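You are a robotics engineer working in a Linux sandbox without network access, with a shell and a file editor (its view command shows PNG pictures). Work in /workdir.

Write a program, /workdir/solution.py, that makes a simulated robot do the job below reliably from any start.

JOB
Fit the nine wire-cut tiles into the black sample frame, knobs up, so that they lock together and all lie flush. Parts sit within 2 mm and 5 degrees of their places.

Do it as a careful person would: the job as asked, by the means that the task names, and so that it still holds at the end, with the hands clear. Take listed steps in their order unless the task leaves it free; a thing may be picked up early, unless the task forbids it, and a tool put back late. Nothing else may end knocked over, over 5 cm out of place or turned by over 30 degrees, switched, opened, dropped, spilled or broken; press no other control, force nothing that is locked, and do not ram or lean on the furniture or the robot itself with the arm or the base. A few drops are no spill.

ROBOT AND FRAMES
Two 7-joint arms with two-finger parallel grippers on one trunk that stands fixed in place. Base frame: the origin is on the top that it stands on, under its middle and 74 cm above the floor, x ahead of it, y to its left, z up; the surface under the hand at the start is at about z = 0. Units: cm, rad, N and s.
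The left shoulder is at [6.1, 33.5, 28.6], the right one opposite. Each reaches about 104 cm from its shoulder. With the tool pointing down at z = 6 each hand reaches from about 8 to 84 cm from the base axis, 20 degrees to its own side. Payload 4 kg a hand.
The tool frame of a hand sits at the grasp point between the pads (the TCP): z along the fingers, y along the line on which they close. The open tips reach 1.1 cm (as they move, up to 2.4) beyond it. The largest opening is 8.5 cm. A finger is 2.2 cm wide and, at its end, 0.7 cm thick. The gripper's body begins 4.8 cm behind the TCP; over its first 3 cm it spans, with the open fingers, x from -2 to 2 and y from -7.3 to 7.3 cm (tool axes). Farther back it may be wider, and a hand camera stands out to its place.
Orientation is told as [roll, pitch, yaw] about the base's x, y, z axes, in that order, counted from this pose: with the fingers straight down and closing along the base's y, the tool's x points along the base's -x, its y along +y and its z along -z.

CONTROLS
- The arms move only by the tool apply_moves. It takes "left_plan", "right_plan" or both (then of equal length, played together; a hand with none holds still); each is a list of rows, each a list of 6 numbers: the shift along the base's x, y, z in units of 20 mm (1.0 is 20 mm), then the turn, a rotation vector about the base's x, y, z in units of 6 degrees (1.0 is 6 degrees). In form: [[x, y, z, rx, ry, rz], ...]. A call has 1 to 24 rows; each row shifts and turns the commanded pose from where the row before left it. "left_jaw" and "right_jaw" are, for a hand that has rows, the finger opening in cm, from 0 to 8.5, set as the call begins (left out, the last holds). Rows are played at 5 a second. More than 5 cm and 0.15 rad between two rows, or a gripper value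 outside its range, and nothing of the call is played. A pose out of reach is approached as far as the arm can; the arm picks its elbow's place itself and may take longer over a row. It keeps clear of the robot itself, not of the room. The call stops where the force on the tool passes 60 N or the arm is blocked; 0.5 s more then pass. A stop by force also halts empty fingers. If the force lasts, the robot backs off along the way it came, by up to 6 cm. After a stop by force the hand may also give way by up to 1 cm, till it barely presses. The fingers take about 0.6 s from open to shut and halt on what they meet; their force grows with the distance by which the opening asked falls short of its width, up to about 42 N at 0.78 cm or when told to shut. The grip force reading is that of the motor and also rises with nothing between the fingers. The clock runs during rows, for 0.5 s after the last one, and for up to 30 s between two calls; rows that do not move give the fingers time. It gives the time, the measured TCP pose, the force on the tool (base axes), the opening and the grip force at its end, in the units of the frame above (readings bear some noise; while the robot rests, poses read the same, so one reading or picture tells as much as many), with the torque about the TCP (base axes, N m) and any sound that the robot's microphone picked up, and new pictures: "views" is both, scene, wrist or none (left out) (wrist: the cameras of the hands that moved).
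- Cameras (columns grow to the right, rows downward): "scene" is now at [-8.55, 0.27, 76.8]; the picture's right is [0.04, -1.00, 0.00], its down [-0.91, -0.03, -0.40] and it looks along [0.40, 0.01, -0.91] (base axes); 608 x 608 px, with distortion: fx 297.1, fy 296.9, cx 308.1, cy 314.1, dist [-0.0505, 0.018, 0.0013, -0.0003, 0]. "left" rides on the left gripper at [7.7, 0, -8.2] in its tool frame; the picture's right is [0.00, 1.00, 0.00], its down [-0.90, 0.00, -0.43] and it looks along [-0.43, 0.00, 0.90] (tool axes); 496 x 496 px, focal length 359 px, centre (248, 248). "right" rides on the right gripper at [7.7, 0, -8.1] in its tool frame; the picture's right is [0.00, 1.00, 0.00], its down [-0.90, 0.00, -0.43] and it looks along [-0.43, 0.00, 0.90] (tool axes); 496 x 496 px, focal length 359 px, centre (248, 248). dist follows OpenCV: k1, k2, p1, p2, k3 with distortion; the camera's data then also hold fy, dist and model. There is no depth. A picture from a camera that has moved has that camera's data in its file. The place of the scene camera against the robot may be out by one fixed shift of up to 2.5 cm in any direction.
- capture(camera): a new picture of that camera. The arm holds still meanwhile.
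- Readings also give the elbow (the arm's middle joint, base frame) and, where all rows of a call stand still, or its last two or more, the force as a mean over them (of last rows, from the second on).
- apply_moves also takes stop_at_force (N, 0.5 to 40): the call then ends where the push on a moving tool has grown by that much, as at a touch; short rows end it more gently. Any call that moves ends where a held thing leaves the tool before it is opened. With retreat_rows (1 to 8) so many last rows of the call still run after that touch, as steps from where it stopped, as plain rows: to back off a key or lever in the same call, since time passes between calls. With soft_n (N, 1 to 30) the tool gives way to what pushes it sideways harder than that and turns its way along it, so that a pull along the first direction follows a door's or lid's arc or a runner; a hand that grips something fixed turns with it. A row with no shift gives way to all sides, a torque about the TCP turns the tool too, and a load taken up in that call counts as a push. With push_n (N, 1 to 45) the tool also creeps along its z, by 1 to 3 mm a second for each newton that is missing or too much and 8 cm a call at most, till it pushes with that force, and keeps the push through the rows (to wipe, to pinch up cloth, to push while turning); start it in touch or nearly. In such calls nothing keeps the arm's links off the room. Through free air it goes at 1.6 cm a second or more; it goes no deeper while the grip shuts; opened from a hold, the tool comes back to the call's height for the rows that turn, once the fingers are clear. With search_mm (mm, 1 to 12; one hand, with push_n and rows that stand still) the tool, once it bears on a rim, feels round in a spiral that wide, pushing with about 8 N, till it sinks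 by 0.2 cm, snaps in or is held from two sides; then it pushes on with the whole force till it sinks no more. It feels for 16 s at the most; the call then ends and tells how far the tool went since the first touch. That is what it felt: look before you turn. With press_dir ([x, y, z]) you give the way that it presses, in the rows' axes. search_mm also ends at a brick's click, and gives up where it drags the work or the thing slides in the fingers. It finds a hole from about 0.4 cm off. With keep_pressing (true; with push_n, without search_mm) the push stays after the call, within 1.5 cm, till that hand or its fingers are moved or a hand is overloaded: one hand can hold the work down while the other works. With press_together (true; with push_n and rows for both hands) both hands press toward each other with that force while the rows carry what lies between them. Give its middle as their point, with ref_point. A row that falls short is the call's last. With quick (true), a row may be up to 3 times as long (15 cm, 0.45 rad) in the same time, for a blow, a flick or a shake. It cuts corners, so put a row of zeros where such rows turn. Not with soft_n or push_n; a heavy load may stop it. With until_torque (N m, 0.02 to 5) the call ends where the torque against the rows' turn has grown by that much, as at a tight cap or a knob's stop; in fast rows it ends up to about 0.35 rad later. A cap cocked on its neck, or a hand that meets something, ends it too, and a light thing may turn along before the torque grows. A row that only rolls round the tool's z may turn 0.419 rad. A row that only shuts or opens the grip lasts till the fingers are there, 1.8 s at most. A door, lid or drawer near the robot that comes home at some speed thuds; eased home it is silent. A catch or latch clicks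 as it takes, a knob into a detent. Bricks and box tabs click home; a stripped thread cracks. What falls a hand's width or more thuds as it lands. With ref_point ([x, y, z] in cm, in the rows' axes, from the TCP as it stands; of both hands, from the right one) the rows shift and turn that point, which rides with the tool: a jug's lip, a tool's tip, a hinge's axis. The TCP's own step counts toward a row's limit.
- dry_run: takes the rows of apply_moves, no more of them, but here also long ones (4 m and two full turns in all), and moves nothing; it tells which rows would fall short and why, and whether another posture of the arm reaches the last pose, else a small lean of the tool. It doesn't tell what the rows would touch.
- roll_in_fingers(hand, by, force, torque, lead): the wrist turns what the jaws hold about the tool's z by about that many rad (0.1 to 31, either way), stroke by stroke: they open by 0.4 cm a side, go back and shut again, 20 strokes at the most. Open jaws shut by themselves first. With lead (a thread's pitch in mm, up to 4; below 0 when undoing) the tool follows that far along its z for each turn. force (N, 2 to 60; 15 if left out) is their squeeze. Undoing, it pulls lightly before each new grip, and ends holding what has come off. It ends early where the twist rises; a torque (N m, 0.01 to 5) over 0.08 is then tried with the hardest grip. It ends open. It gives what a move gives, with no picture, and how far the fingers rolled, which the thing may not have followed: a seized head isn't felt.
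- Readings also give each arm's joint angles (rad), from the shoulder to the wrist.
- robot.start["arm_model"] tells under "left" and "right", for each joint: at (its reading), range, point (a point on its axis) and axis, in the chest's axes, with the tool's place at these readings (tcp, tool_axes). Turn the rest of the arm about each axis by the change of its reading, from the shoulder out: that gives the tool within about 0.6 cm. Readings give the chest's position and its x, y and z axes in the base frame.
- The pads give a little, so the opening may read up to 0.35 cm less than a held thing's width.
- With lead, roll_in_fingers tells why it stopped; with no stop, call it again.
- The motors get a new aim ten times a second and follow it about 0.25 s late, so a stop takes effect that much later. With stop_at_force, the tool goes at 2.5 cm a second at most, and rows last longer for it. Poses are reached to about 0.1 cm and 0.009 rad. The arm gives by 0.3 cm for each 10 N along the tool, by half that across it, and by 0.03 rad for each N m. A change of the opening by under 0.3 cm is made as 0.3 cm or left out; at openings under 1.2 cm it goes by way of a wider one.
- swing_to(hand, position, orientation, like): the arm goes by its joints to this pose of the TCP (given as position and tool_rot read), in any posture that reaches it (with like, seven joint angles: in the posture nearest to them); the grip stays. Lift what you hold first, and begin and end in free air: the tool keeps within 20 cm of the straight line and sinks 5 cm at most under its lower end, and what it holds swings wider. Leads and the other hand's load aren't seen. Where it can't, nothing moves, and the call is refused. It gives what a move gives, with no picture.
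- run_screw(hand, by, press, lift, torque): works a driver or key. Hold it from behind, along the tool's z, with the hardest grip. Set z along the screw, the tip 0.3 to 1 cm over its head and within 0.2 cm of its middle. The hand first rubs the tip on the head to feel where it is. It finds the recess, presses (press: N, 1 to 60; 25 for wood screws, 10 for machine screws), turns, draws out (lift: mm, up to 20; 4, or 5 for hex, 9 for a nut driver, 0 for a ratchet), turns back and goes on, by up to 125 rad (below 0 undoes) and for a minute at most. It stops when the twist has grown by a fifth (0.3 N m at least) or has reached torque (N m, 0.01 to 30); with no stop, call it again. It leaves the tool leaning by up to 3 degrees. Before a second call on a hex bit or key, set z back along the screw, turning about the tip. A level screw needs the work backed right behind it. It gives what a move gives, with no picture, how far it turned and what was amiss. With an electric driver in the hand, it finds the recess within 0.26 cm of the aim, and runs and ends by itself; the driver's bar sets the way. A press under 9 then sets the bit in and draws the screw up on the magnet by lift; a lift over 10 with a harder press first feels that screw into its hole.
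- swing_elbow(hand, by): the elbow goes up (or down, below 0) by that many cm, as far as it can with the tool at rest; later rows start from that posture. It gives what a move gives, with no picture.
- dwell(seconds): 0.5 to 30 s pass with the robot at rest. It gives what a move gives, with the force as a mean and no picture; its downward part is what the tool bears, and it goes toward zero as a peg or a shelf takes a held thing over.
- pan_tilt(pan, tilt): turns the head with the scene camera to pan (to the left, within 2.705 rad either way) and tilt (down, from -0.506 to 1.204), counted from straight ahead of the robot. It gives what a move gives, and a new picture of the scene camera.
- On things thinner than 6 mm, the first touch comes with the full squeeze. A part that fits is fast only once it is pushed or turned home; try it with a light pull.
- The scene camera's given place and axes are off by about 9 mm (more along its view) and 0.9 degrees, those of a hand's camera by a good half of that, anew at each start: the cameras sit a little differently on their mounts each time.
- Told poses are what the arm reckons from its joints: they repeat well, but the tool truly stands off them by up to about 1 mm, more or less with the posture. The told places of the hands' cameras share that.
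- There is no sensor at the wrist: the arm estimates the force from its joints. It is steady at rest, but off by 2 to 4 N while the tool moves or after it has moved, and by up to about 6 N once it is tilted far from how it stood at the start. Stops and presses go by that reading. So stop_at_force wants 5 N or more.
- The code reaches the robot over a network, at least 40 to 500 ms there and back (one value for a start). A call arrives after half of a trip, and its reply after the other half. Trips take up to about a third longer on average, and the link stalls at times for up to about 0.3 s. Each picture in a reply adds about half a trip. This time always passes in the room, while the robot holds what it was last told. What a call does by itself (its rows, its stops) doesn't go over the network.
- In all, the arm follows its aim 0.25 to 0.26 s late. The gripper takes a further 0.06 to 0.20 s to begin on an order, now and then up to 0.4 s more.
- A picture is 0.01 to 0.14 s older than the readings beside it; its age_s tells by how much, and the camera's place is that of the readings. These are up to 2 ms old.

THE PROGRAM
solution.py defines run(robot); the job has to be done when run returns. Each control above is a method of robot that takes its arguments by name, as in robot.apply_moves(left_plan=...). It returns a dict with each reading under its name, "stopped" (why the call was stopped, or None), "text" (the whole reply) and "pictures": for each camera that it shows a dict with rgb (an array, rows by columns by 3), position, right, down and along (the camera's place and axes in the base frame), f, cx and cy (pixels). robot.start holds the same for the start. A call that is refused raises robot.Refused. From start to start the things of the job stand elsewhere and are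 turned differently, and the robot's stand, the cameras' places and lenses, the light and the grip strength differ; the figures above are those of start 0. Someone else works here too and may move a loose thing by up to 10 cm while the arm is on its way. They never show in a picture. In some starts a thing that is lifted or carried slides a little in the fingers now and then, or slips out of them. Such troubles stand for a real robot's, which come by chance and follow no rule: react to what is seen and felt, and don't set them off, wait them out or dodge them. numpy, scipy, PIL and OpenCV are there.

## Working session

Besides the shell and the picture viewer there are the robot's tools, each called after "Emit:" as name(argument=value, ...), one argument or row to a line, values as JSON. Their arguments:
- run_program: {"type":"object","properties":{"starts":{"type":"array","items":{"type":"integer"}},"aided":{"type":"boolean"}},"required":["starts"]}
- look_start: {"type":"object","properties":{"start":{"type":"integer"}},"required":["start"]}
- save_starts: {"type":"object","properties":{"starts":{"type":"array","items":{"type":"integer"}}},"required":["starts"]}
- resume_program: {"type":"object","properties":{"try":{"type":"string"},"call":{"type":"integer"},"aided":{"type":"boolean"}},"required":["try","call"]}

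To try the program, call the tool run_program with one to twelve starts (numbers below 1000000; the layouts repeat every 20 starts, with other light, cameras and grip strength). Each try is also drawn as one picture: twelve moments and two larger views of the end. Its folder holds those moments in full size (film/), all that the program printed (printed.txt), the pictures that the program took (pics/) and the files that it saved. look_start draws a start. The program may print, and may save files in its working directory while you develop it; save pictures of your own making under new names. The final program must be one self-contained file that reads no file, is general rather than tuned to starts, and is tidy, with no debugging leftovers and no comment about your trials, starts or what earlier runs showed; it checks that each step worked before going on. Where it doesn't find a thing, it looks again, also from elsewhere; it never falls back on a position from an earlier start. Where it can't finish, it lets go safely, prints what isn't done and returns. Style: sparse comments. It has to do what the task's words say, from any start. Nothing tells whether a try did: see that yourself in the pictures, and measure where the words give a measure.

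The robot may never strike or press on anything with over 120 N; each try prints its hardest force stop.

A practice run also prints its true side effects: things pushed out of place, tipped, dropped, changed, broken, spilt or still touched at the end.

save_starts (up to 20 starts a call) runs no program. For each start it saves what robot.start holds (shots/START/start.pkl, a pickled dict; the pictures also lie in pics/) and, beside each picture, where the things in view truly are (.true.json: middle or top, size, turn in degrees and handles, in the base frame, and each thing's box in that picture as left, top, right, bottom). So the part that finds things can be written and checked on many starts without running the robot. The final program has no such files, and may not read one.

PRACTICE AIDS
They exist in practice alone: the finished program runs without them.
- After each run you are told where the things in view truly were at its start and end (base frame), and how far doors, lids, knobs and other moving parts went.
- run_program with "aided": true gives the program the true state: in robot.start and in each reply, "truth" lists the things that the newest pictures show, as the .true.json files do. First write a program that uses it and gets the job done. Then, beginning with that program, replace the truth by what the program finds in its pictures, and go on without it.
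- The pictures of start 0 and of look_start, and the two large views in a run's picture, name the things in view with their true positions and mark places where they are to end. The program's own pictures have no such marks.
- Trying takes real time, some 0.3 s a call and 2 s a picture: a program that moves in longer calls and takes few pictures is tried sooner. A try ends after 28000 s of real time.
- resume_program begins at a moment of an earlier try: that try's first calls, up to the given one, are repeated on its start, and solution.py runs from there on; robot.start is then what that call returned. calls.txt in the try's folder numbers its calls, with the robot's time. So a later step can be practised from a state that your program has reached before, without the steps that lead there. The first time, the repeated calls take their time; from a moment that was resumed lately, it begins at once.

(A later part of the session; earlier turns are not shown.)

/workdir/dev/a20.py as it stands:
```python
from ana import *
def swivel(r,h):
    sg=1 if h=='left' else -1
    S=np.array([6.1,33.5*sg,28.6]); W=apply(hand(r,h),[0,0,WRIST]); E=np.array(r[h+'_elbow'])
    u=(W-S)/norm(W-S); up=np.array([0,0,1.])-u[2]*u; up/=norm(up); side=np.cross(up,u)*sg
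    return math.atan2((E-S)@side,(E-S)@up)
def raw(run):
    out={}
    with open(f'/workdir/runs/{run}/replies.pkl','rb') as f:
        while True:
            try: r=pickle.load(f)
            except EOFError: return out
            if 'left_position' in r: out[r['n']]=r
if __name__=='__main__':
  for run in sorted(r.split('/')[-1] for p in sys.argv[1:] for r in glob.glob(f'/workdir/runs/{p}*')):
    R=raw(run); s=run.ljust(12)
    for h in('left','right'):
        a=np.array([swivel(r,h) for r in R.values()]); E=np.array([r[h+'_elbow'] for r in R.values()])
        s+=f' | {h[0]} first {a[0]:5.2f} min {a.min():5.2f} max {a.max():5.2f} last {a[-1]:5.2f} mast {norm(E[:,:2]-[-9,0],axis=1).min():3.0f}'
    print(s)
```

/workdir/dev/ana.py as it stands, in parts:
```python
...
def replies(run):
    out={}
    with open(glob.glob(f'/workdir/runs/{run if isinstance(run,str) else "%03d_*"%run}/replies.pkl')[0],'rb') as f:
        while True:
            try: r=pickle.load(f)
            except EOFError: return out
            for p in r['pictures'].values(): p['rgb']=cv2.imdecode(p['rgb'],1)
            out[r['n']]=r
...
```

View /tmp/a.png

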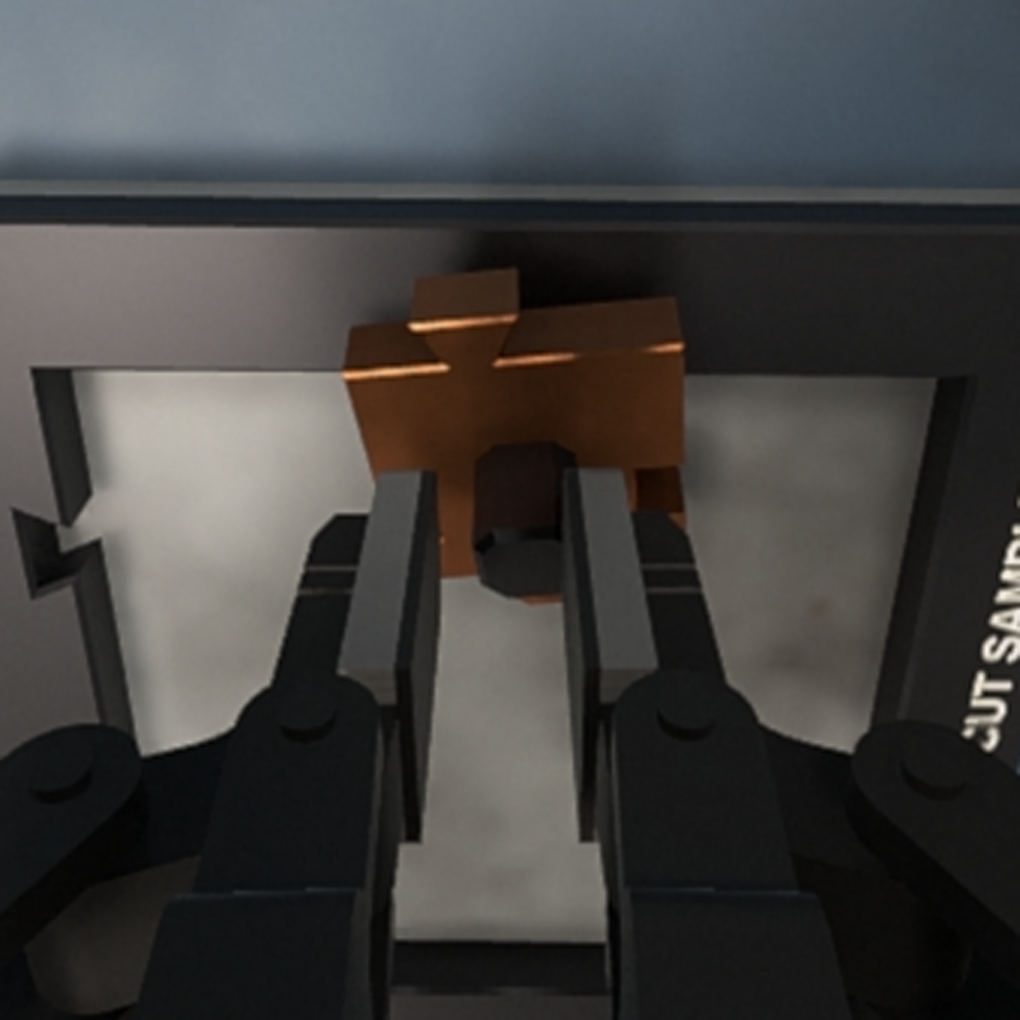

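```bash
cd /workdir/dev; cp good_020.py ../solution.py; python3 - <<'E'
from a20 import *
F=[];odd=[]
for run in sorted(r.split('/')[-2] for r in glob.glob('/workdir/runs/0[12]*/replies.pkl')):
    if int(run[:3])<13: continue
    for n,r in raw(run).items():
        for h in('left','right'):
            w,f=r[h+'_grip_width'],r[h+'_grip_force']
            if abs(w-1.4)<.5:
                F.append((w,f))
                if f<15 or abs(w-1.4)>.12: odd.append((run,n,h,w,f,r['kw'].get(h+'_jaw'),str(r['stopped'])[:40]))
F=np.array(F); print(len(F),np.percentile(F,[0,1,50,99,100],axis=0)); print(len(odd))
for o in odd[:25]: print(o)
E
cd ..; sed -n '/^#16[34][0-9] /p;/^#165[0-9] /p' runs/020_start123/log.txt | grep -v "hardest at 60 N$" | cut -c1-200 | tail -22
cat > solution.py <<'E'
def run(robot):
    p = robot.start["left_position"]
    print(p, robot.start["left_grip_width"], robot.start["left_grip_force"])
    robot.capture(camera="left")
    down = [[0, 0, (5.84 - p[2]) / 6, 0, 0, 0]] * 3
    on = [[0, 0.5, 0, 0, 0, 0]]
    for rows in [down + on * 4] + [on] * 6:
        r = robot.apply_moves(left_plan=rows, stop_at_force=10, views="wrist")
        print(*[r[k] for k in ("time_s", "left_position", "left_ft_force", "left_grip_width", "left_grip_force", "stopped")])
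        if r["stopped"]:
            break
E
```

```text
6017 [[ 1.39 19.  ]
 [ 1.39 19.4 ]
 [ 1.4  31.8 ]
 [ 1.41 44.8 ]
 [ 1.41 45.5 ]]
0
#1639 check (0, -1) [-0.039 -0.052 -0.001 0.000 0.000 0.004] 0.87 0.89
#1639 frame [-0.030 0.047 -0.003 0.001 -0.003 0.000] 0.93
#1639 check (0, 0) [0.082 -0.016 -0.000 -0.000 0.000 0.003] 0.31 0.21
#1639 frame [-0.030 0.048 -0.001 0.001 -0.003 -0.000] 0.95
#1639 check (0, 1) [-0.062 0.045 -0.001 -0.000 -0.000 0.002] 0.73 0.89
#1639 frame [0.052 -0.008 0.001 0.001 -0.002 -0.000] 0.91
#1639 check (0, 1) [-0.040 0.050 -0.000 0.000 0.000 0.004] 0.74 0.81
#1639 frame [-0.029 0.047 -0.001 0.001 -0.003 0.000] 0.91
#1639 check (1, -1) [-0.095 -0.063 -0.000 0.000 -0.000 0.001] 0.99 0.97
#1639 frame [0.051 -0.009 -0.005 0.001 -0.002 -0.001] 0.88
#1639 check (1, -1) [-0.063 -0.048 -0.001 0.000 0.001 0.003] 0.99 0.87
#1639 frame [-0.027 0.049 -0.002 0.001 -0.003 -0.000] 0.93
#1639 check (1, 1) [-0.029 0.046 0.000 -0.000 0.000 -0.001] 0.96 0.96
#1639 frame [0.050 -0.006 -0.002 0.001 -0.002 0.000] 0.89
#1639 check (1, 1) [-0.010 0.045 0.000 0.000 0.000 -0.001] 0.94 0.85
#1640 plan (1, 0) left 0 0 True -2.05 2.47 gate [13.000 0.000] 1.34 
#1645 miss [-0.199 0.195 0.017 0.001 0.000 0.005]
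#1645 peek (1, 0) (1, 0) [0.096 -0.019 -0.020 -0.000 0.001 0.001] 0.99
#1648 gripped 1.39 [-0.063 -0.021 0.050 -0.003 0.001 -0.002] 0.91
#1649    ! apply_moves stops so far: 2, the hardest at 60 N | stopped in row 3 (left hand): the force on the tool passed its limit at 60 N (the readings are from after the stop)
#1649 aside (1, 0) 1.51 [19.000 8.810 4.880]
#1654    ! apply_moves stops so far: 2, the hardest at 60 N | stopped in row 8 (left hand): the force on the tool changed by as much as was asked
```

Emit:
resume_program(
  try="020_start123",
  call=77,
)

```text
start 123: the program ran to its end; ended at 131 s after 8 calls; force stops 0; side effects: sp tile is still touched; picture: runs/022_start123/film.png
truly, at the start (base frame, cm): steel tile middle [51.0, -5.4, 1.4], turned -45.0 degrees; brass tile middle [20.7, 31.8, 1.4], turned 5.0 degrees; steel tile middle [14.8, -17.6, 1.4], turned -49.0 degrees; brass tile middle [28.2, 22.3, 1.4], turned -11.0 degrees; copper tile middle [27.1, -21.8, 1.4], turned 2.0 degrees; brass tile middle [49.5, 12.6, 1.4], turned -24.0 degrees; steel tile middle [25.7, -11.9, 1.4], turned 52.0 degrees; brass tile middle [32.7, 32.5, 1.4], turned 34.0 degrees; steel tile middle [19.2, 8.2, 1.4], turned 165.0 degrees
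truly, at the end (base frame, cm): brass tile middle [20.7, 31.8, 1.4], turned 5.0 degrees; steel tile middle [14.8, -17.6, 1.4], turned -49.0 degrees; brass tile middle [28.2, 22.3, 1.4], turned -11.0 degrees; copper tile middle [34.7, -0.1, 3.2], turned -89.0 degrees; brass tile middle [49.5, 12.6, 1.4], turned -24.0 degrees; steel tile middle [25.7, -11.9, 1.4], turned 52.0 degrees; brass tile middle [32.7, 32.5, 1.4], turned 34.0 degrees; steel tile middle [19.2, 8.2, 1.4], turned 165.0 degrees
[34.66, -10.01, 8.21] 1.39 42.8
123.7 [34.71, -6.02, 5.86] [-0.3, -1.4, -0.7] 1.39 42.5 None
124.9 [34.7, -4.97, 5.78] [-1.1, -0.3, -0.6] 1.39 43.1 None
126.1 [34.72, -4.04, 5.85] [-0.6, -0.4, -0.6] 1.39 42.3 None
127.3 [34.67, -3.03, 5.84] [-0.9, 0.2, 0.9] 1.39 42.9 None
128.5 [34.69, -2.02, 5.84] [-0.3, -0.4, -2.2] 1.39 42.4 None
129.6 [34.69, -1.07, 5.81] [-0.2, -1.6, -0.9] 1.39 42.7 None
130.7 [34.69, -0.01, 5.81] [0.1, -1.0, -2.0] 1.39 43.1 None
```

```bash
cd /workdir; ls; ls dev src; wc -l src/*
```

```text
dev
pics
runs
shots
solution.py
src
start0
view
dev:
a10.py
a11.py
a12.py
a13.py
a14.py
a15.py
a16.py
a17.py
a18.py
a19.py
a20.py
a21.py
a22.py
a23.py
a24.py
a25.py
a26.py
a27.py
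a28.py
a29.py
a30.py
a31.py
a32.py
a33.py
a34.py
a35.py
a36.py
a37.py
a38.py
a8.py
ana.py
base.py
build.sh
clean.py
ev.py
exp1.py
exp2.py
final.py
good_011.py
good_013.py
good_015.py
good_017.py
good_018.py
good_020.py
inject.py
inject_carry.py
inject_lane.py
inject_shift.py
log.py
measure.py
mont.py
p1.py
p2.py
p3.py
rect.py
sheet.py
src_011
src_018
stats.py
summ.sh
t1.py
t2.py
x.pkl

src:
a_vision.py
b_arm.py
c_job.py
  460 src/a_vision.py
  146 src/b_arm.py
  550 src/c_job.py
 1156 total
```

```bash
cd /workdir; cat src/b_arm.py; cat src/c_job.py
```

```text
# The robot, in cm and rad.
TIP, WRIST, CAMERA_REACH = 2.36, 31.0, 9.5
NEAREST, FARTHEST, ACROSS = 24.6, 72.5, 1.2
OPEN, GIVE = 2.8, 0.035
STILL = [0.0] * 6


class Trouble(Exception):
    """The job can't go on."""


class Arm:
    def __init__(self, robot, side):
        self.robot, self.side = robot, side
        self.sign = 1 if side == "left" else -1
        self.shoulder = np.array([6.1, 33.5 * self.sign, 28.6])
        self.mount = self.frame = None
        self.note(robot.start)
        self.aim = self.pose

    def note(self, reply):
        self.reply = reply
        turn = Rotation.from_euler("xyz", reply[self.side + "_tool_rot"]).as_rotvec()
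        self.pose = twist([*reply[self.side + "_position"], *turn])
        self.opening = reply[self.side + "_grip_width"]
        self.last_joint = reply[self.side + "_joint angles"][6]

    def holds(self):
        return abs(self.opening - KNOB_WIDTH) < 0.3

    def above(self, place):
        return self.pose[2, 3] - place[2, 3]

    def stretch(self, place):
        return norm(apply(place, [0, 0, WRIST]) - self.shoulder)

    def bearing(self, place):
        """How far the arm is swung across the body."""
        x, y, _ = apply(place, [0, 0, WRIST]) - self.shoulder
        return -self.sign * math.atan2(y, x)

    def neutral(self, place):
        """The heading that leaves the last joint in the middle of its range."""
        return self.sign * (math.pi - self.bearing(place))

    def wound(self, place):
        return wrap(heading(place) - self.neutral(place))

    def strain(self, place):
        """How awkward a pose is for this arm; infinite where it is out of reach."""
        stretch = self.stretch(place)
        if not NEAREST < stretch < FARTHEST:
            return math.inf
        camera = apply(place, [-CAMERA_REACH, 0, 0])
        return (max(0, 27 - stretch) * 0.3 + max(0, stretch - 60) * 0.1
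                + max(0, abs(self.wound(place)) - 1.9) * 2 + max(0, self.bearing(place) - ACROSS) * 15
                + max(0, 14 - norm(camera[:2])) * 0.2)

    def rows(self, goals, step, turn):
        """Rows through the goals; turns go the way round that the last joint allows."""
        here, rows = self.aim, []
        yaw = self.neutral(here) - self.sign * self.last_joint
        yaw += wrap(heading(here) - yaw)
        for goal in goals:
            by = wrap(heading(goal) - yaw)
            if abs(by) > 0.4 or abs(yaw + by - self.neutral(goal)) > 3.5:
                by = self.neutral(goal) + self.wound(goal) - yaw
            shift = goal[:3, 3] - here[:3, 3]
            lean, new_lean = [untwist(pose(yaw=-heading(p)) @ p)[3:] for p in (here, goal)]
            count = math.ceil(max(norm(shift) / step, (abs(by) + norm(new_lean - lean)) / turn, 1))
            part = np.linspace(0, 1, count + 1)[:, None]
            turns = (Rotation.from_rotvec((yaw + part * by) * [0, 0, 1])
                     * Rotation.from_rotvec(lean + part * (new_lean - lean)))
            rows += [[*(shift / count / 2), *(change / math.radians(6))]
                     for change in (turns[1:] * turns[:-1].inv()).as_rotvec()]
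            here, yaw = goal, yaw + by
        return [[float(v) for v in row] for row in rows]

    def can(self, *goals):
        try:
            reply = self.robot.dry_run(**{self.side + "_plan": self.rows(goals, 40, 1.2)})
        except self.robot.Refused:
            return False
        return "every row is in reach" in reply["text"]

    def lift_elbow(self):
        """Swing the elbow back up if it has sagged toward the head's mast."""
        elbow = np.array(self.reply[self.side + "_elbow"])
        sag = apply(pose(yaw=self.sign * self.bearing(self.pose)), self.shoulder - elbow)[1]
        if self.sign * sag > 11:
            before = self.pose, self.reply["time_s"]  # dev
            self.note(self.robot.swing_elbow(hand=self.side, by=30))
            log("elbow", elbow, np.array(self.reply[self.side + "_elbow"]), untwist(inv(before[0]) @ self.pose), self.reply["time_s"] - before[1])

    def move(self, *goals, step=4.0, jaw=None, touch=None, rest=0, look=False):
        """Go through the goals; False if the arm was stopped, fell short or lost what it held."""
        across = any(self.bearing(place) > ACROSS for place in (self.aim, *goals))
        rows = self.rows(goals, min(step, 2), 0.1) if across else self.rows(goals, step, 0.14)
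        rows += [STILL] * (2 if look else rest)
        holding = jaw is None and self.holds()
        while rows:
            count = 24 if touch or len(rows) < 10 else 7
            if not touch and len(rows) > 4 and self.pose[2, 3] > 7.5:
                self.lift_elbow()
            call = {self.side + "_plan": rows[:count], self.side + "_jaw": jaw, "stop_at_force": touch,
                    "views": "wrist" if look and len(rows) <= count else None}
            rows = rows[count:]
            self.note(self.robot.apply_moves(**{k: v for k, v in call.items() if v is not None}))
            if self.reply["stopped"] or "out of reach" in self.reply["text"] or holding > self.holds():
                self.aim = self.pose
                return False
        self.aim = goals[-1] if goals else self.aim
        if look and norm((self.aim - self.pose)[:3, 3]) > 0.15:
            log("miss", untwist(inv(self.aim) @ self.pose))
            self.aim = self.pose
        return True

    def press(self, force):
        """Push straight down with a force."""
        self.note(self.robot.apply_moves(**{self.side + "_plan": [STILL] * 5},
                                         push_n=force, press_dir=[0, 0, -1]))
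        self.aim = raised(self.pose, -GIVE * force)

    def settle(self, goal):
        """Bring the measured pose onto the goal; returns the command's lead over it."""
        self.move(self.aim @ inv(self.pose) @ goal, step=0.5, touch=10, rest=1)
        for _ in range(4):
            miss = untwist(inv(self.pose) @ goal)
            if norm(miss[:2]) < 0.04 and abs(miss[5]) < 0.006:
                break
            self.move(self.aim @ twist(miss * [0.7, 0.7, 0, 0, 0, 0.7]), rest=1)
        return self.aim @ inv(goal)

    def view(self):
        """The hand camera's picture from where the arm stands."""
        pictures = self.reply["pictures"]
        if self.side not in pictures:
            pictures = self.robot.capture(camera=self.side)["pictures"]
        view = View(pictures[self.side], np.eye(4) if self.mount is None else self.mount)
        view.hide_fingers(self.pose, self.opening)
        return view

    def rise(self, height):
        self.move(raised(self.aim, max(0.0, height - self.aim[2, 3])))


# Heights of the hand over the bench, of the hand over its grip, and of a carried tile.
TRAVEL, CLOSE, SURVEY, PARK = 11.0, 13.0, 20.0, 38.0
PEEK, CARRY = 5.5, 4.4
# How low the gripper's body may come.
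HEADROOM = 4.4
# How far from the frame's middle a tile comes down to cross the rim.
GATE = 13.0
# How far above its seat a tile counts as entered, and as home.
ENTERED, HOME = 0.7, 0.2
LEANS = (0, 0.17, -0.17, 0.35, -0.35, 0.55, -0.55)
NUDGES = ((0, 0), (0, 0), (0, 0), (0.12, 0), (-0.12, 0), (0, 0.12), (0, -0.12))
COMPASS = np.array([[math.cos(a), math.sin(a)] for a in np.arange(16) * math.tau / 16])


def grip(quarter, lean):
    """The hand's pose on a tile's knob, in the tile's axes."""
    tips = THICK + 0.28 + 1.1 * abs(math.sin(lean))
    return pose(0, 0, tips, quarter * math.pi / 2, lean) @ pose(z=TIP)


def on_bench(place):
    return abs(place[2, 3]) < 0.3 and tilt(place) < 0.04


class Job:
    def __init__(self, robot):
        self.robot = robot
        self.arms = [Arm(robot, "left"), Arm(robot, "right")]
        self.arm = self.held = self.frame = None
        self.scene_shift = np.zeros(2)
        self.ground = [np.zeros(2)]
        self.loose, self.placed, self.homes = {}, {}, {}
        self.ruled_out, self.setbacks = set(), Counter()

    def missing(self):
        return [cell for cell in CELLS if cell not in self.placed]

    def unseen(self):
        return [cell for cell in self.missing() if cell not in self.loose]

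    def others(self, cell):
        """Poses of the known tiles but one."""
        known = {**self.loose, **{c: self.frame @ p for c, p in self.placed.items()}}
        return [place for c, place in known.items() if c != cell]

    def outside(self, points):
        """How far points lie beyond the patch of bench on which the frame and tiles were found."""
        corners = apply(self.frame, box((-9, 9), (-9, 9), (0,)))[:, :2]
        known = np.vstack([corners, *self.ground, *self.homes.values()])
        return (points @ COMPASS.T - (known @ COMPASS.T).max(0)).max(-1)

    def on_frame(self, point, margin=1.8):
        return abs(apply(inv(self.frame), [*point, 0])).max() < FRAME_HALF + margin

    # Getting about

    def detour(self, start, goal, avoid=()):
        """Poses from start to goal round the robot's own parts and, if it pays, other things."""
        arm = self.arm
        inner = math.sqrt(max(1, (NEAREST + 1) ** 2 - (start[2, 3] + WRIST - arm.shoulder[2]) ** 2))
        discs = [((0, 0), 17, 30), (arm.shoulder[:2], inner, 60),
                 (arm.shoulder[:2] * [1, -1], 18, 30), *avoid]
        a, b = start[:2, 3], goal[:2, 3]
        points = np.vstack([a, b, grid((a + b) / 2, norm(b - a) / 2 + 15, 1.5)])
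        toll = (1 + np.maximum(0, self.outside(points) - 4)
                + np.maximum(0, norm(points - arm.shoulder[:2], axis=1) - 68)
                + sum(weight * np.maximum(0, 1 - norm(points - at, axis=1) / radius)
                      for at, radius, weight in discs))
        i, j = cKDTree(points).query_pairs(3.5, output_type="ndarray").T
        costs = (norm(points[i] - points[j], axis=1) + 0.01) * (toll[i] + toll[j])
        onward = dijkstra(coo_matrix((costs, (i, j)), shape=(len(points),) * 2).tocsr(),
                          directed=False, indices=1, return_predecessors=True)[1]
        path = [0]
        while path[-1] != 1:
            path.append(onward[path[-1]])
        corners = cv2.approxPolyDP(np.float32(points[path]), 1.2, False)[:, 0]
        lengths = np.cumsum(norm(np.diff(corners, axis=0), axis=1))
        way = []
        for corner, length in zip(corners[1:-1], lengths):
            part = length / lengths[-1]
            place = pose(*(corner - b), max(0, start[2, 3] - goal[2, 3])) @ goal
            wound = (1 - part) * arm.wound(start) + part * arm.wound(goal)
            way.append(turned(place, arm.neutral(place) + wound))
        return [*way, goal]

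    def way_to(self, goal):
        """Poses that take the empty hand to a goal, clear of the things on the bench."""
        start = self.arm.aim
        if norm((goal - start)[:2, 3]) < 3 and abs(wrap(heading(goal) - heading(start))) < 0.4:
            return [goal]
        height = max(TRAVEL, min(SURVEY, max(start[2, 3], goal[2, 3])))
        up, over = [raised(place, max(0, height - place[2, 3])) for place in (start, goal)]
        return [up, *self.detour(up, over), goal]

    def hub(self, arm, wound):
        place = pose(*self.frame[:2, 3], PARK - 8)
        return turned(place, arm.neutral(place) + np.clip(wound, -2, 2))

    def park(self, arm):
        spot = pose(*(arm.shoulder[:2] + [24, 16 * arm.sign]), PARK)
        spot = turned(spot, arm.neutral(spot) + np.clip(arm.wound(arm.aim), -2, 2))
        if arm is self.arm:
            arm.move(*self.way_to(self.hub(arm, arm.wound(spot))), jaw=OPEN)
            self.arm = None
        else:
            arm.rise(PARK - 4)
        arm.move(spot, jaw=OPEN)

    def use(self, arm):
        """Make this the working arm, with the other one parked."""
        if arm is not self.arm:
            if self.arm is not None:
                self.park(self.arm)
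            self.arm = arm
            if arm.frame is not None:
                self.frame = arm.frame
            arm.move(self.hub(arm, arm.wound(arm.aim)))

    def look_at(self, point, height, anew=False):
        """A hand's view of a point on the bench, or None; anew asks for another side."""
        def unease(arm):
            return abs(norm(point - arm.shoulder[:2]) - 38) - 14 * (arm is self.arm)

        for arm in sorted(self.arms, key=unease):
            stations = []
            for ahead, aside, k in itertools.product((-6, -3, 0), np.arange(-3, 4) * height / 6, range(12)):
                place = pose(*point, height, k * math.tau / 12) @ pose(-ahead, -aside)
                at, turn = place[:2, 3], abs(arm.wound(place) - arm.wound(arm.aim))
                crowd = min(norm(at), norm(at - arm.shoulder[:2] * [1, -1]))
                cost = (arm.strain(place) + 0.1 * abs(aside) + 0.1 * abs(ahead + 3)
                        + 0.3 * max(0, self.outside(at) - 2) + 0.3 * max(0, 22 - crowd)
                        + (2 * abs(turn - 2.5) if anew else 0.3 * turn))
                if cost < math.inf and self.outside(at) < (7 if height > CLOSE else 5):
                    stations.append((cost, place))
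            for _, place in sorted(stations, key=lambda station: station[0])[:24:4]:
                self.use(arm)
                way = self.way_to(place)
                if arm.can(*way) and arm.move(*way, jaw=OPEN, look=True):
                    return arm.view()
        return None

    # Finding things

    def scene(self):
        if self.arm is not None:
            self.park(self.arm)
        return View(self.robot.capture(camera="scene")["pictures"]["scene"])

    def find_frame(self):
        """Find the frame with the head, then measure it with the hands; returns the head's view."""
        for pan in (None, 0, 0.5, -0.5):
            if pan is not None:
                self.robot.pan_tilt(pan=pan, tilt=1.1)
            view = self.scene()
            score, self.frame = spot_frame(view, (33, 0), 30)
            rough = self.frame[:2, 3]
            if score > 0.25:
                arms = sorted(self.arms, key=lambda arm: -norm(rough - arm.shoulder[:2]))
                arms = [arm for arm in arms if self.calibrate(arm)]
                if arms:
                    self.arms, self.scene_shift = arms, self.frame[:2, 3] - rough
                    self.use(arms[-1])
                    return view
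        raise Trouble("the frame was not found")

    def calibrate(self, arm):
        """Look at the frame from several sides, for its pose and the camera's true mounting."""
        known = self.frame if any(other.mount is not None for other in self.arms) else None
        side = 1 if arm.wound(arm.aim) > 0 else -1
        frame, sightings = self.frame, []

        def views(stations, ahead):
            for wound, height in stations:
                place = pose(*frame[:2, 3], height)
                place = turned(place, arm.neutral(place) + side * wound) @ pose(x=ahead)
                if arm.strain(place) < math.inf:
                    self.use(arm)
                    if arm.can(place) and arm.move(place, look=True):
                        yield arm.view()
< truncated lines 328-386 >
...s, height, skip_known):
        """Inspect points, the working arm's side first, until every tile is accounted for."""
        while points and self.unseen():
            arm = self.arm or self.arms[0]
            points.sort(key=lambda at: norm(at - arm.aim[:2, 3])
                        + 100 * (abs(norm(at - arm.shoulder[:2]) - 42) > 22))
            point = points.pop(0)
            if self.is_new(point) or not skip_known:
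                self.inspect(point, height)

    def survey(self, scene):
        """Take a closer look at whatever seems to be a tile to the head camera."""
        spots = [(score, place[:2, 3] + self.scene_shift)
                 for score, place in spot_tiles(scene, pose(*self.frame[:2, 3]), 52, 4)]
        spots = [(score, at) for score, at in spots
                 if not self.on_frame(at) and norm(at - self.frame[:2, 3]) < 50]
        count = len(self.missing())
        if not self.homes:
            self.ground += [at for score, at in spots[:count] if score > 0.5]
        for batch in (spots[:count], spots[count:count + 4]):
            self.tour([at for _, at in batch], SURVEY, True)

    def sweep(self):
        """Go over the frame and the bench with the hand cameras."""
        points = grid(self.frame[:2, 3], 42, 14)
        self.tour(list(points[(self.outside(points) < 12) & (norm(points, axis=1) > 7)]), SURVEY + 4, False)

    def find_again(self, cell, near):
        """Look for a tile that is not where it was thought to be: on the bench, then at any slant."""
        self.loose.pop(cell, None)
        self.placed.pop(cell, None)
        self.inspect(near)
        for point in (near, *(near + 8 * SIDES)):
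            if cell not in self.unseen():
                return
            views = [self.look_at(point, CLOSE, anew=True) for _ in range(2)]
            if None not in views and not (self.on_frame(point) and self.check(cell, views)):
                place = locate(views, cell, point, self.others(cell))
                if place is not None:
                    self.record(cell, place)

    # Choosing what to do

    def awkward(self, arm, hand):
        body = apply(hand, [[-CAMERA_REACH, 0, 7], [0, -7.3, 5], [0, 7.3, 5]])
        if body[:, 2].min() < HEADROOM:
            return math.inf
        return arm.strain(hand) + 0.5 * max(0, self.outside(body[:, :2]).max() - 4) + 4 * tilt(hand)

    def options(self):
        """Ways to bring a loose tile on, best first: into its cell, or else to a handier place."""
        found = []
        for (cell, place), arm, quarter, lean in itertools.product(
                self.loose.items(), self.arms, range(4), LEANS):
            hold = grip(quarter, lean)
            cost = (self.awkward(arm, place @ hold) + (2 + 4 * abs(lean) if lean else 0)
                    + 3 * (arm is not self.arm) - 2 * (cell == (0, 0)) * (1 + len(self.placed))
                    - 30 * self.on_frame(place[:2, 3]) + self.setbacks[cell] + 2 * self.setbacks[cell, quarter])
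            for direct in (True, False):
                option = cell, arm, quarter, lean, direct
                total = cost + (arm.strain(self.frame @ cell_pose(cell) @ hold) if direct else 14)
                if total < math.inf and option not in self.ruled_out:
                    found.append((total, option))
        return [option for _, option in sorted(found, key=lambda entry: entry[0])]

    def spare_place(self, cell, hold):
        """A handy pose for a tile on the bench, where one has stood before and none stands now."""
        def cost(place):
            at = place[:2, 3]
            crowd = sum(max(0, 9 - norm(at - other[:2, 3])) for other in self.others(cell))
            onward = min(self.awkward(arm, place @ grip(quarter, 0))
                         + arm.strain(self.frame @ cell_pose(cell) @ grip(quarter, 0))
                         for arm in self.arms for quarter in range(4))
            return (10 * crowd + self.awkward(self.arm, place @ hold) + min(onward, 10)
                    + 0.05 * norm(at - self.frame[:2, 3]) + 20 * self.on_frame(at, 4))

        return min((pose(*at, 0, k * math.tau / 6) for at in self.homes.values() for k in range(6)),
                   key=cost)

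    def gates(self, cell, hold):
        """Poses outside the rim from which a tile can go low to its cell, past no other's knob."""
        seat, found = self.frame @ cell_pose(cell), []
        for way in SIDES:
            gate = seat @ pose(*way * (GATE - PITCH * way @ cell))
            lane = np.linspace(gate[:2, 3], seat[:2, 3], 12)
            cost = (self.awkward(self.arm, gate @ hold) + 0.3 * norm(lane[0] - lane[-1])
                    + 0.1 * norm(lane[0] - self.loose[cell][:2, 3]))
            if cost < 14 and all(norm(lane - p[:2, 3], axis=1).min() > 4.2 for p in self.others(cell)):
                found.append((cost, gate))
        return [gate for _, gate in sorted(found, key=lambda entry: entry[0])]

    def carry_way(self, cell, hand, hold, target):
        """Poses that lift a tile from a hand's pose and bring it, low and level, over a target."""
        tile = hand @ inv(hold)
        height = CARRY + 3 * math.sin(tilt(tile))
        lifted = pose(*tile[:2, 3], CARRY, heading(tile)) @ hold
        over = raised(target, CARRY - target[2, 3]) @ hold
        avoid = [(p[:2, 3], 6, 12) for p in self.others(cell)]
        avoid += [(apply(self.frame, [6 * x, 6 * y, 0])[:2], 7.5, 12) for x, y in CELLS]
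        return [raised(hand, height - tile[2, 3]), lifted, *self.detour(lifted, over, avoid)]

    def step(self):
        """Carry out the best way there is to bring one tile on; False if there is none."""
        for option in self.options():
            cell, arm, quarter, lean, direct = option
            self.use(arm)
            hold = grip(quarter, lean)
            hand = self.loose[cell] @ hold
            approach = self.way_to(hand @ pose(z=PEEK))
            target = self.frame @ cell_pose(cell) if direct else self.spare_place(cell, hold)
            gates = self.gates(cell, hold) if direct and not self.on_frame(hand[:2, 3], 0) else []
            for via in (*gates, target):
                carry = self.carry_way(cell, hand, hold, via)
                if arm.can(*approach, hand, *carry, via @ hold, target @ hold):
                    break
            else:
                log("ruled out", cell, arm.side, quarter, lean, direct)
                self.ruled_out.add(option)
                continue
            log("plan", cell, arm.side, quarter, lean, direct, arm.wound(hand), arm.wound(target @ hold), "gate", (inv(self.frame) @ via)[:2, 3], self.awkward(arm, via @ hold), "NOGATE" * (via is target))
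            if self.pick(cell, hold, approach):
                if direct:
                    self.deliver(cell, via)
                else:
                    self.set_aside(cell)
            if cell not in self.placed:
                self.setbacks.update([cell, (cell, quarter)])
            return True
        return False

    # Handling a tile

    def pick(self, cell, hold, approach):
        """Grip a tile by its knob and note its pose in the hand; False if that fails."""
        arm, place = self.arm, self.loose[cell]
        spread = LEVEL if on_bench(place) else PERCHED
        for _ in range(3):
            arm.move(*approach, jaw=OPEN, look=True)
            seen, there, score, _ = identify([arm.view()], place, spread)
            log("peek", cell, seen, untwist(inv(place) @ there), score)
            if (seen != cell or score < (0.85 if on_bench(place) else 0.65)
                    or abs(wrap(heading(there) - heading(place))) > 0.3):
                self.find_again(cell, place[:2, 3])
                return False
            shift, place = norm((there - place)[:3, 3]), there
            approach = [place @ hold @ pose(z=PEEK)]
            if shift < 0.4:
                break
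        hand = place @ hold
        if arm.move(hand @ pose(z=2.5), hand, step=1.0, touch=10):
            arm.move(jaw=0, rest=3)
            arm.move(look=True)
            if arm.holds():
                view, centred = arm.view(), inv(arm.pose) @ place
                centred[1, 3] = 0
                place = fit([view], HELD[cell], arm.pose @ centred,
                            spread * [0.2, 0.2, 0.2, 1, 1, 0.1], (7, 5, 3, 2, 2))
                score = support([view], HELD[cell], place)
                log("gripped", arm.opening, untwist(hold @ inv(arm.pose) @ place), score)
                if score > 0.6:
                    self.held = inv(arm.pose) @ place
                    del self.loose[cell]
                    return True
        log("pick failed", arm.reply["stopped"], arm.opening)
        self.let_go()
        self.find_again(cell, place[:2, 3])
        return False

    def let_go(self):
        arm, self.held = self.arm, None
        arm.move(jaw=OPEN, rest=4)
        arm.move(arm.aim @ pose(z=PEEK + 1), step=2, look=True)

    def frame_in(self, view):
        """The frame's pose as this view shows it."""
        starts = [(*shift, 0, 0, 0, 0) for shift in ((0, 0), *(0.1 * SIDES))]
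        score, frame = best_fit(view, frame_model(self.placed), self.frame, starts, KNOWN, (3, 2, 2))
        log("frame", untwist(inv(self.frame) @ frame), score)
        return frame if score > 0.4 else self.frame

    def carry(self, cell, target):
        """Bring the held tile over a target; False if it didn't get there."""
        arm = self.arm
        return arm.move(*self.carry_way(cell, arm.aim, inv(self.held), target), step=2.5)

    def deliver(self, cell, via):
        """Take the held tile to its cell, low from via on, and put it in, or else set it aside."""
        arm, target = self.arm, self.frame @ cell_pose(cell)
        low = [raised(place, THICK + 1) @ inv(self.held) for place in (via, target)]
        arrived = self.carry(cell, via) and arm.move(*low, step=1.0, touch=10, look=True)
        if arrived and self.insert(cell):
            self.let_go()
            if not self.check(cell, [arm.view()]):
                self.find_again(cell, target[:2, 3])
        else:
            jammed = arrived and arm.holds()
            self.set_aside(cell)
            if jammed:
                self.review()

    def insert(self, cell):
        """Line the held tile up with its cell and press it home; False if it won't go."""
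        arm = self.arm
        for attempt, nudge in enumerate(NUDGES):
            if not arm.holds():
                return False
            view = arm.view()
            held, score = see_held(view, cell, arm.pose, self.held)
            if score < 0.6:
                return False
            self.held = held
            view.hide(apply(arm.pose @ held, box((-3, 3), (-3, 3), (0, THICK))))
            seat = self.frame_in(view) @ cell_pose(cell) @ pose(*nudge) @ inv(held)
            lead = arm.settle(raised(seat, THICK + 0.35))
            log("settled", untwist(inv(seat) @ arm.pose))
            if arm.holds():
                arm.move(lead @ raised(seat, -0.08), step=0.2, touch=6)
            log("down", untwist(inv(seat) @ arm.pose), arm.reply[arm.side + "_ft_force"])
            if arm.holds() and (attempt or arm.above(seat) < ENTERED):
                arm.press(14)
                if HOME <= arm.above(seat) < ENTERED:
                    arm.press(14)
                log("pressed", untwist(inv(seat) @ arm.pose), arm.reply[arm.side + "_ft_force"])
                if arm.above(seat) < HOME:
                    return True
            arm.move(raised(arm.aim, seat[2, 3] + THICK + 0.8 - arm.aim[2, 3]), step=0.5, look=True)
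        return False

    def put_down(self):
        """Lower the held tile until it bears on something, and let go."""
        arm = self.arm
        if arm.holds():
            arm.move(raised(arm.aim, -(arm.aim @ self.held)[2, 3] - 0.5), step=0.5, touch=7)
        else:
            arm.move(raised(arm.aim, 2))
        self.let_go()

    def set_aside(self, cell):
        """Stand the held tile on the bench; look where it is, also if it has slipped out."""
        arm = self.arm
        log("aside", cell, arm.opening, arm.pose[:3, 3])
        if arm.holds():
            self.carry(cell, self.spare_place(cell, inv(self.held)))
        near = (arm.pose @ self.held)[:2, 3]
        self.put_down()
        self.find_again(cell, near)

    def check(self, cell, views):
        """See whether a tile lies flush in its cell, and note where."""
        self.placed.pop(cell, None)
        places = []
        for view in views:
            frame = self.frame_in(view)
            place = fit([view], SEATED[cell], frame @ cell_pose(cell), FLUSH, (3, 2, 2))
            log("check", cell, untwist(inv(frame @ cell_pose(cell)) @ place),
                support([view], SEATED[cell], place), support([view], KNOB, place))
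            if support([view], SEATED[cell], place) * support([view], KNOB, place) < 0.4:
                return False
            places.append(inv(frame) @ place)
        # A tile that stands proud seems to shift from one view to the next.
        shifts = np.array([(place - cell_pose(cell))[:2, 3] for place in places])
        if norm(shifts.mean(0)) < 0.2 and norm(shifts[0] - shifts[-1]) < 0.15:
            self.placed[cell] = places[0]
        return cell in self.placed

    def review(self):
        """Check the cells from two sides, and look more closely where a tile has left its place."""
        views = [self.look_at(self.frame[:2, 3], CLOSE, anew) for anew in (False, True)]
        views = [view for view in views if view is not None]
        before = list(self.placed)
        for cell in CELLS:
            if views and cell not in self.loose:
                self.check(cell, views)
        for cell in before:
            if cell in self.unseen():
                self.find_again(cell, (self.frame @ cell_pose(cell))[:2, 3])

    def work(self):
        for arm in self.arms:
            self.park(arm)
        self.survey(self.find_frame())
        for _ in range(45):
            if not self.missing():
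                self.review()
            if not self.missing():
                return
            if not self.step():
                self.review()
                self.survey(self.scene())
                self.sweep()
                self.ruled_out.clear()
                if self.missing() and not self.step():
                    raise Trouble("the tiles that are left were not found knob up and within reach")
        raise Trouble("too many attempts failed")

    def withdraw(self):
        if self.held is not None:
            self.put_down()
        if self.arm is not None:
            self.arm.rise(SURVEY)


def run(robot):
    job = Job(robot)
    try:
        job.work()
        print("All nine tiles lie flush in the frame.")
    except (Trouble, robot.Refused) as trouble:
        print(f"Not done ({trouble}); cells without their tile: {job.missing()}")
    finally:
        job.withdraw()
```

```bash
cd /workdir; sed -n 160,245p src/c_job.py
```

```text
                arms = sorted(self.arms, key=lambda arm: -norm(rough - arm.shoulder[:2]))
                arms = [arm for arm in arms if self.calibrate(arm)]
                if arms:
                    self.arms, self.scene_shift = arms, self.frame[:2, 3] - rough
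                    self.use(arms[-1])
                    return view
        raise Trouble("the frame was not found")

    def calibrate(self, arm):
        """Look at the frame from several sides, for its pose and the camera's true mounting."""
        known = self.frame if any(other.mount is not None for other in self.arms) else None
        side = 1 if arm.wound(arm.aim) > 0 else -1
        frame, sightings = self.frame, []

        def views(stations, ahead):
            for wound, height in stations:
                place = pose(*frame[:2, 3], height)
                place = turned(place, arm.neutral(place) + side * wound) @ pose(x=ahead)
                if arm.strain(place) < math.inf:
                    self.use(arm)
                    if arm.can(place) and arm.move(place, look=True):
                        yield arm.view()

        for view in views(((1.7, 25), (0, 18), (-1.7, 21), (-0.9, 27), (0.9, 22), (2.2, 19)), 2):
            seen = see_frame(view, frame[:2, 3], 8, known)
            if seen is not None:
                sightings.append((view, seen))
                frame = known = seen
            if len(sightings) == 3:
                break
        else:
            return False
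        arm.mount, frame = calibrate(sightings)
        spread = np.array([0.3, 0.3, 0.2, 0.006, 0.006, 0.015])
        for view in views(((-1.7, 9), (0, 9), (1.7, 9)), 3):
            seen = fit([view], FRAME_SHAPE, frame, spread, (8, 6, 4))
            seen = fit([view], EMPTY_FRAME, seen, spread, (3, 2, 2))
            log("low", untwist(inv(frame) @ seen), support([view], EMPTY_FRAME, seen))
            if support([view], EMPTY_FRAME, seen) > 0.5:
                sightings.append((view, seen))
        arm.mount, arm.frame = calibrate(sightings)
        self.frame = arm.frame
        log("calibrated", arm.side, untwist(arm.mount), untwist(self.frame))
        return True

    def record(self, cell, place):
        """Note where a loose tile is."""
        if cell not in self.loose or norm(untwist(inv(self.loose[cell]) @ place)) > 0.5:
            self.ruled_out = {option for option in self.ruled_out if option[0] != cell}
        if on_bench(place):
            self.homes.setdefault(cell, place[:2, 3])
        self.placed.pop(cell, None)
        self.loose[cell] = place

    def scan(self, view):
        """Note every tile that stands on the bench in a hand's view; returns the doubtful spots."""
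        below, doubtful = pose(*self.arm.pose[:2, 3]), []
        spots = [rough for _, rough in spot_tiles(view, below, self.arm.pose[2, 3] + 6)
                 if not self.on_frame(rough[:2, 3]) and self.outside(rough[:2, 3]) < 18]
        for rough in spots[:8]:
            cell, place, score, lead = identify([view], rough, LEVEL)
            log("spot", cell, place[:2, 3], math.degrees(heading(place)), score, lead)
            if score > 0.9 and lead > 0.03 and support([view], KNOB, place) > 0.5:
                self.record(cell, place)
            elif score > 0.55:
                doubtful.append(place[:2, 3])
        return doubtful

    def is_new(self, point):
        return all(norm(point - place[:2, 3]) > 4.2 for place in self.loose.values())

    def inspect(self, point, height=SURVEY):
        """Look for tiles round a point, and from closer by at what is in doubt there."""
        view = self.look_at(point, height)
        for spot in [] if view is None else self.scan(view):
            if self.unseen() and self.is_new(spot) and norm(spot - point) < 12:
                closer = self.look_at(spot, CLOSE, anew=True)
                if closer is not None:
                    self.scan(closer)

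    def tour(self, points, height, skip_known):
        """Inspect points, the working arm's side first, until every tile is accounted for."""
        while points and self.unseen():
            arm = self.arm or self.arms[0]
            points.sort(key=lambda at: norm(at - arm.aim[:2, 3])
                        + 100 * (abs(norm(at - arm.shoulder[:2]) - 42) > 22))
```

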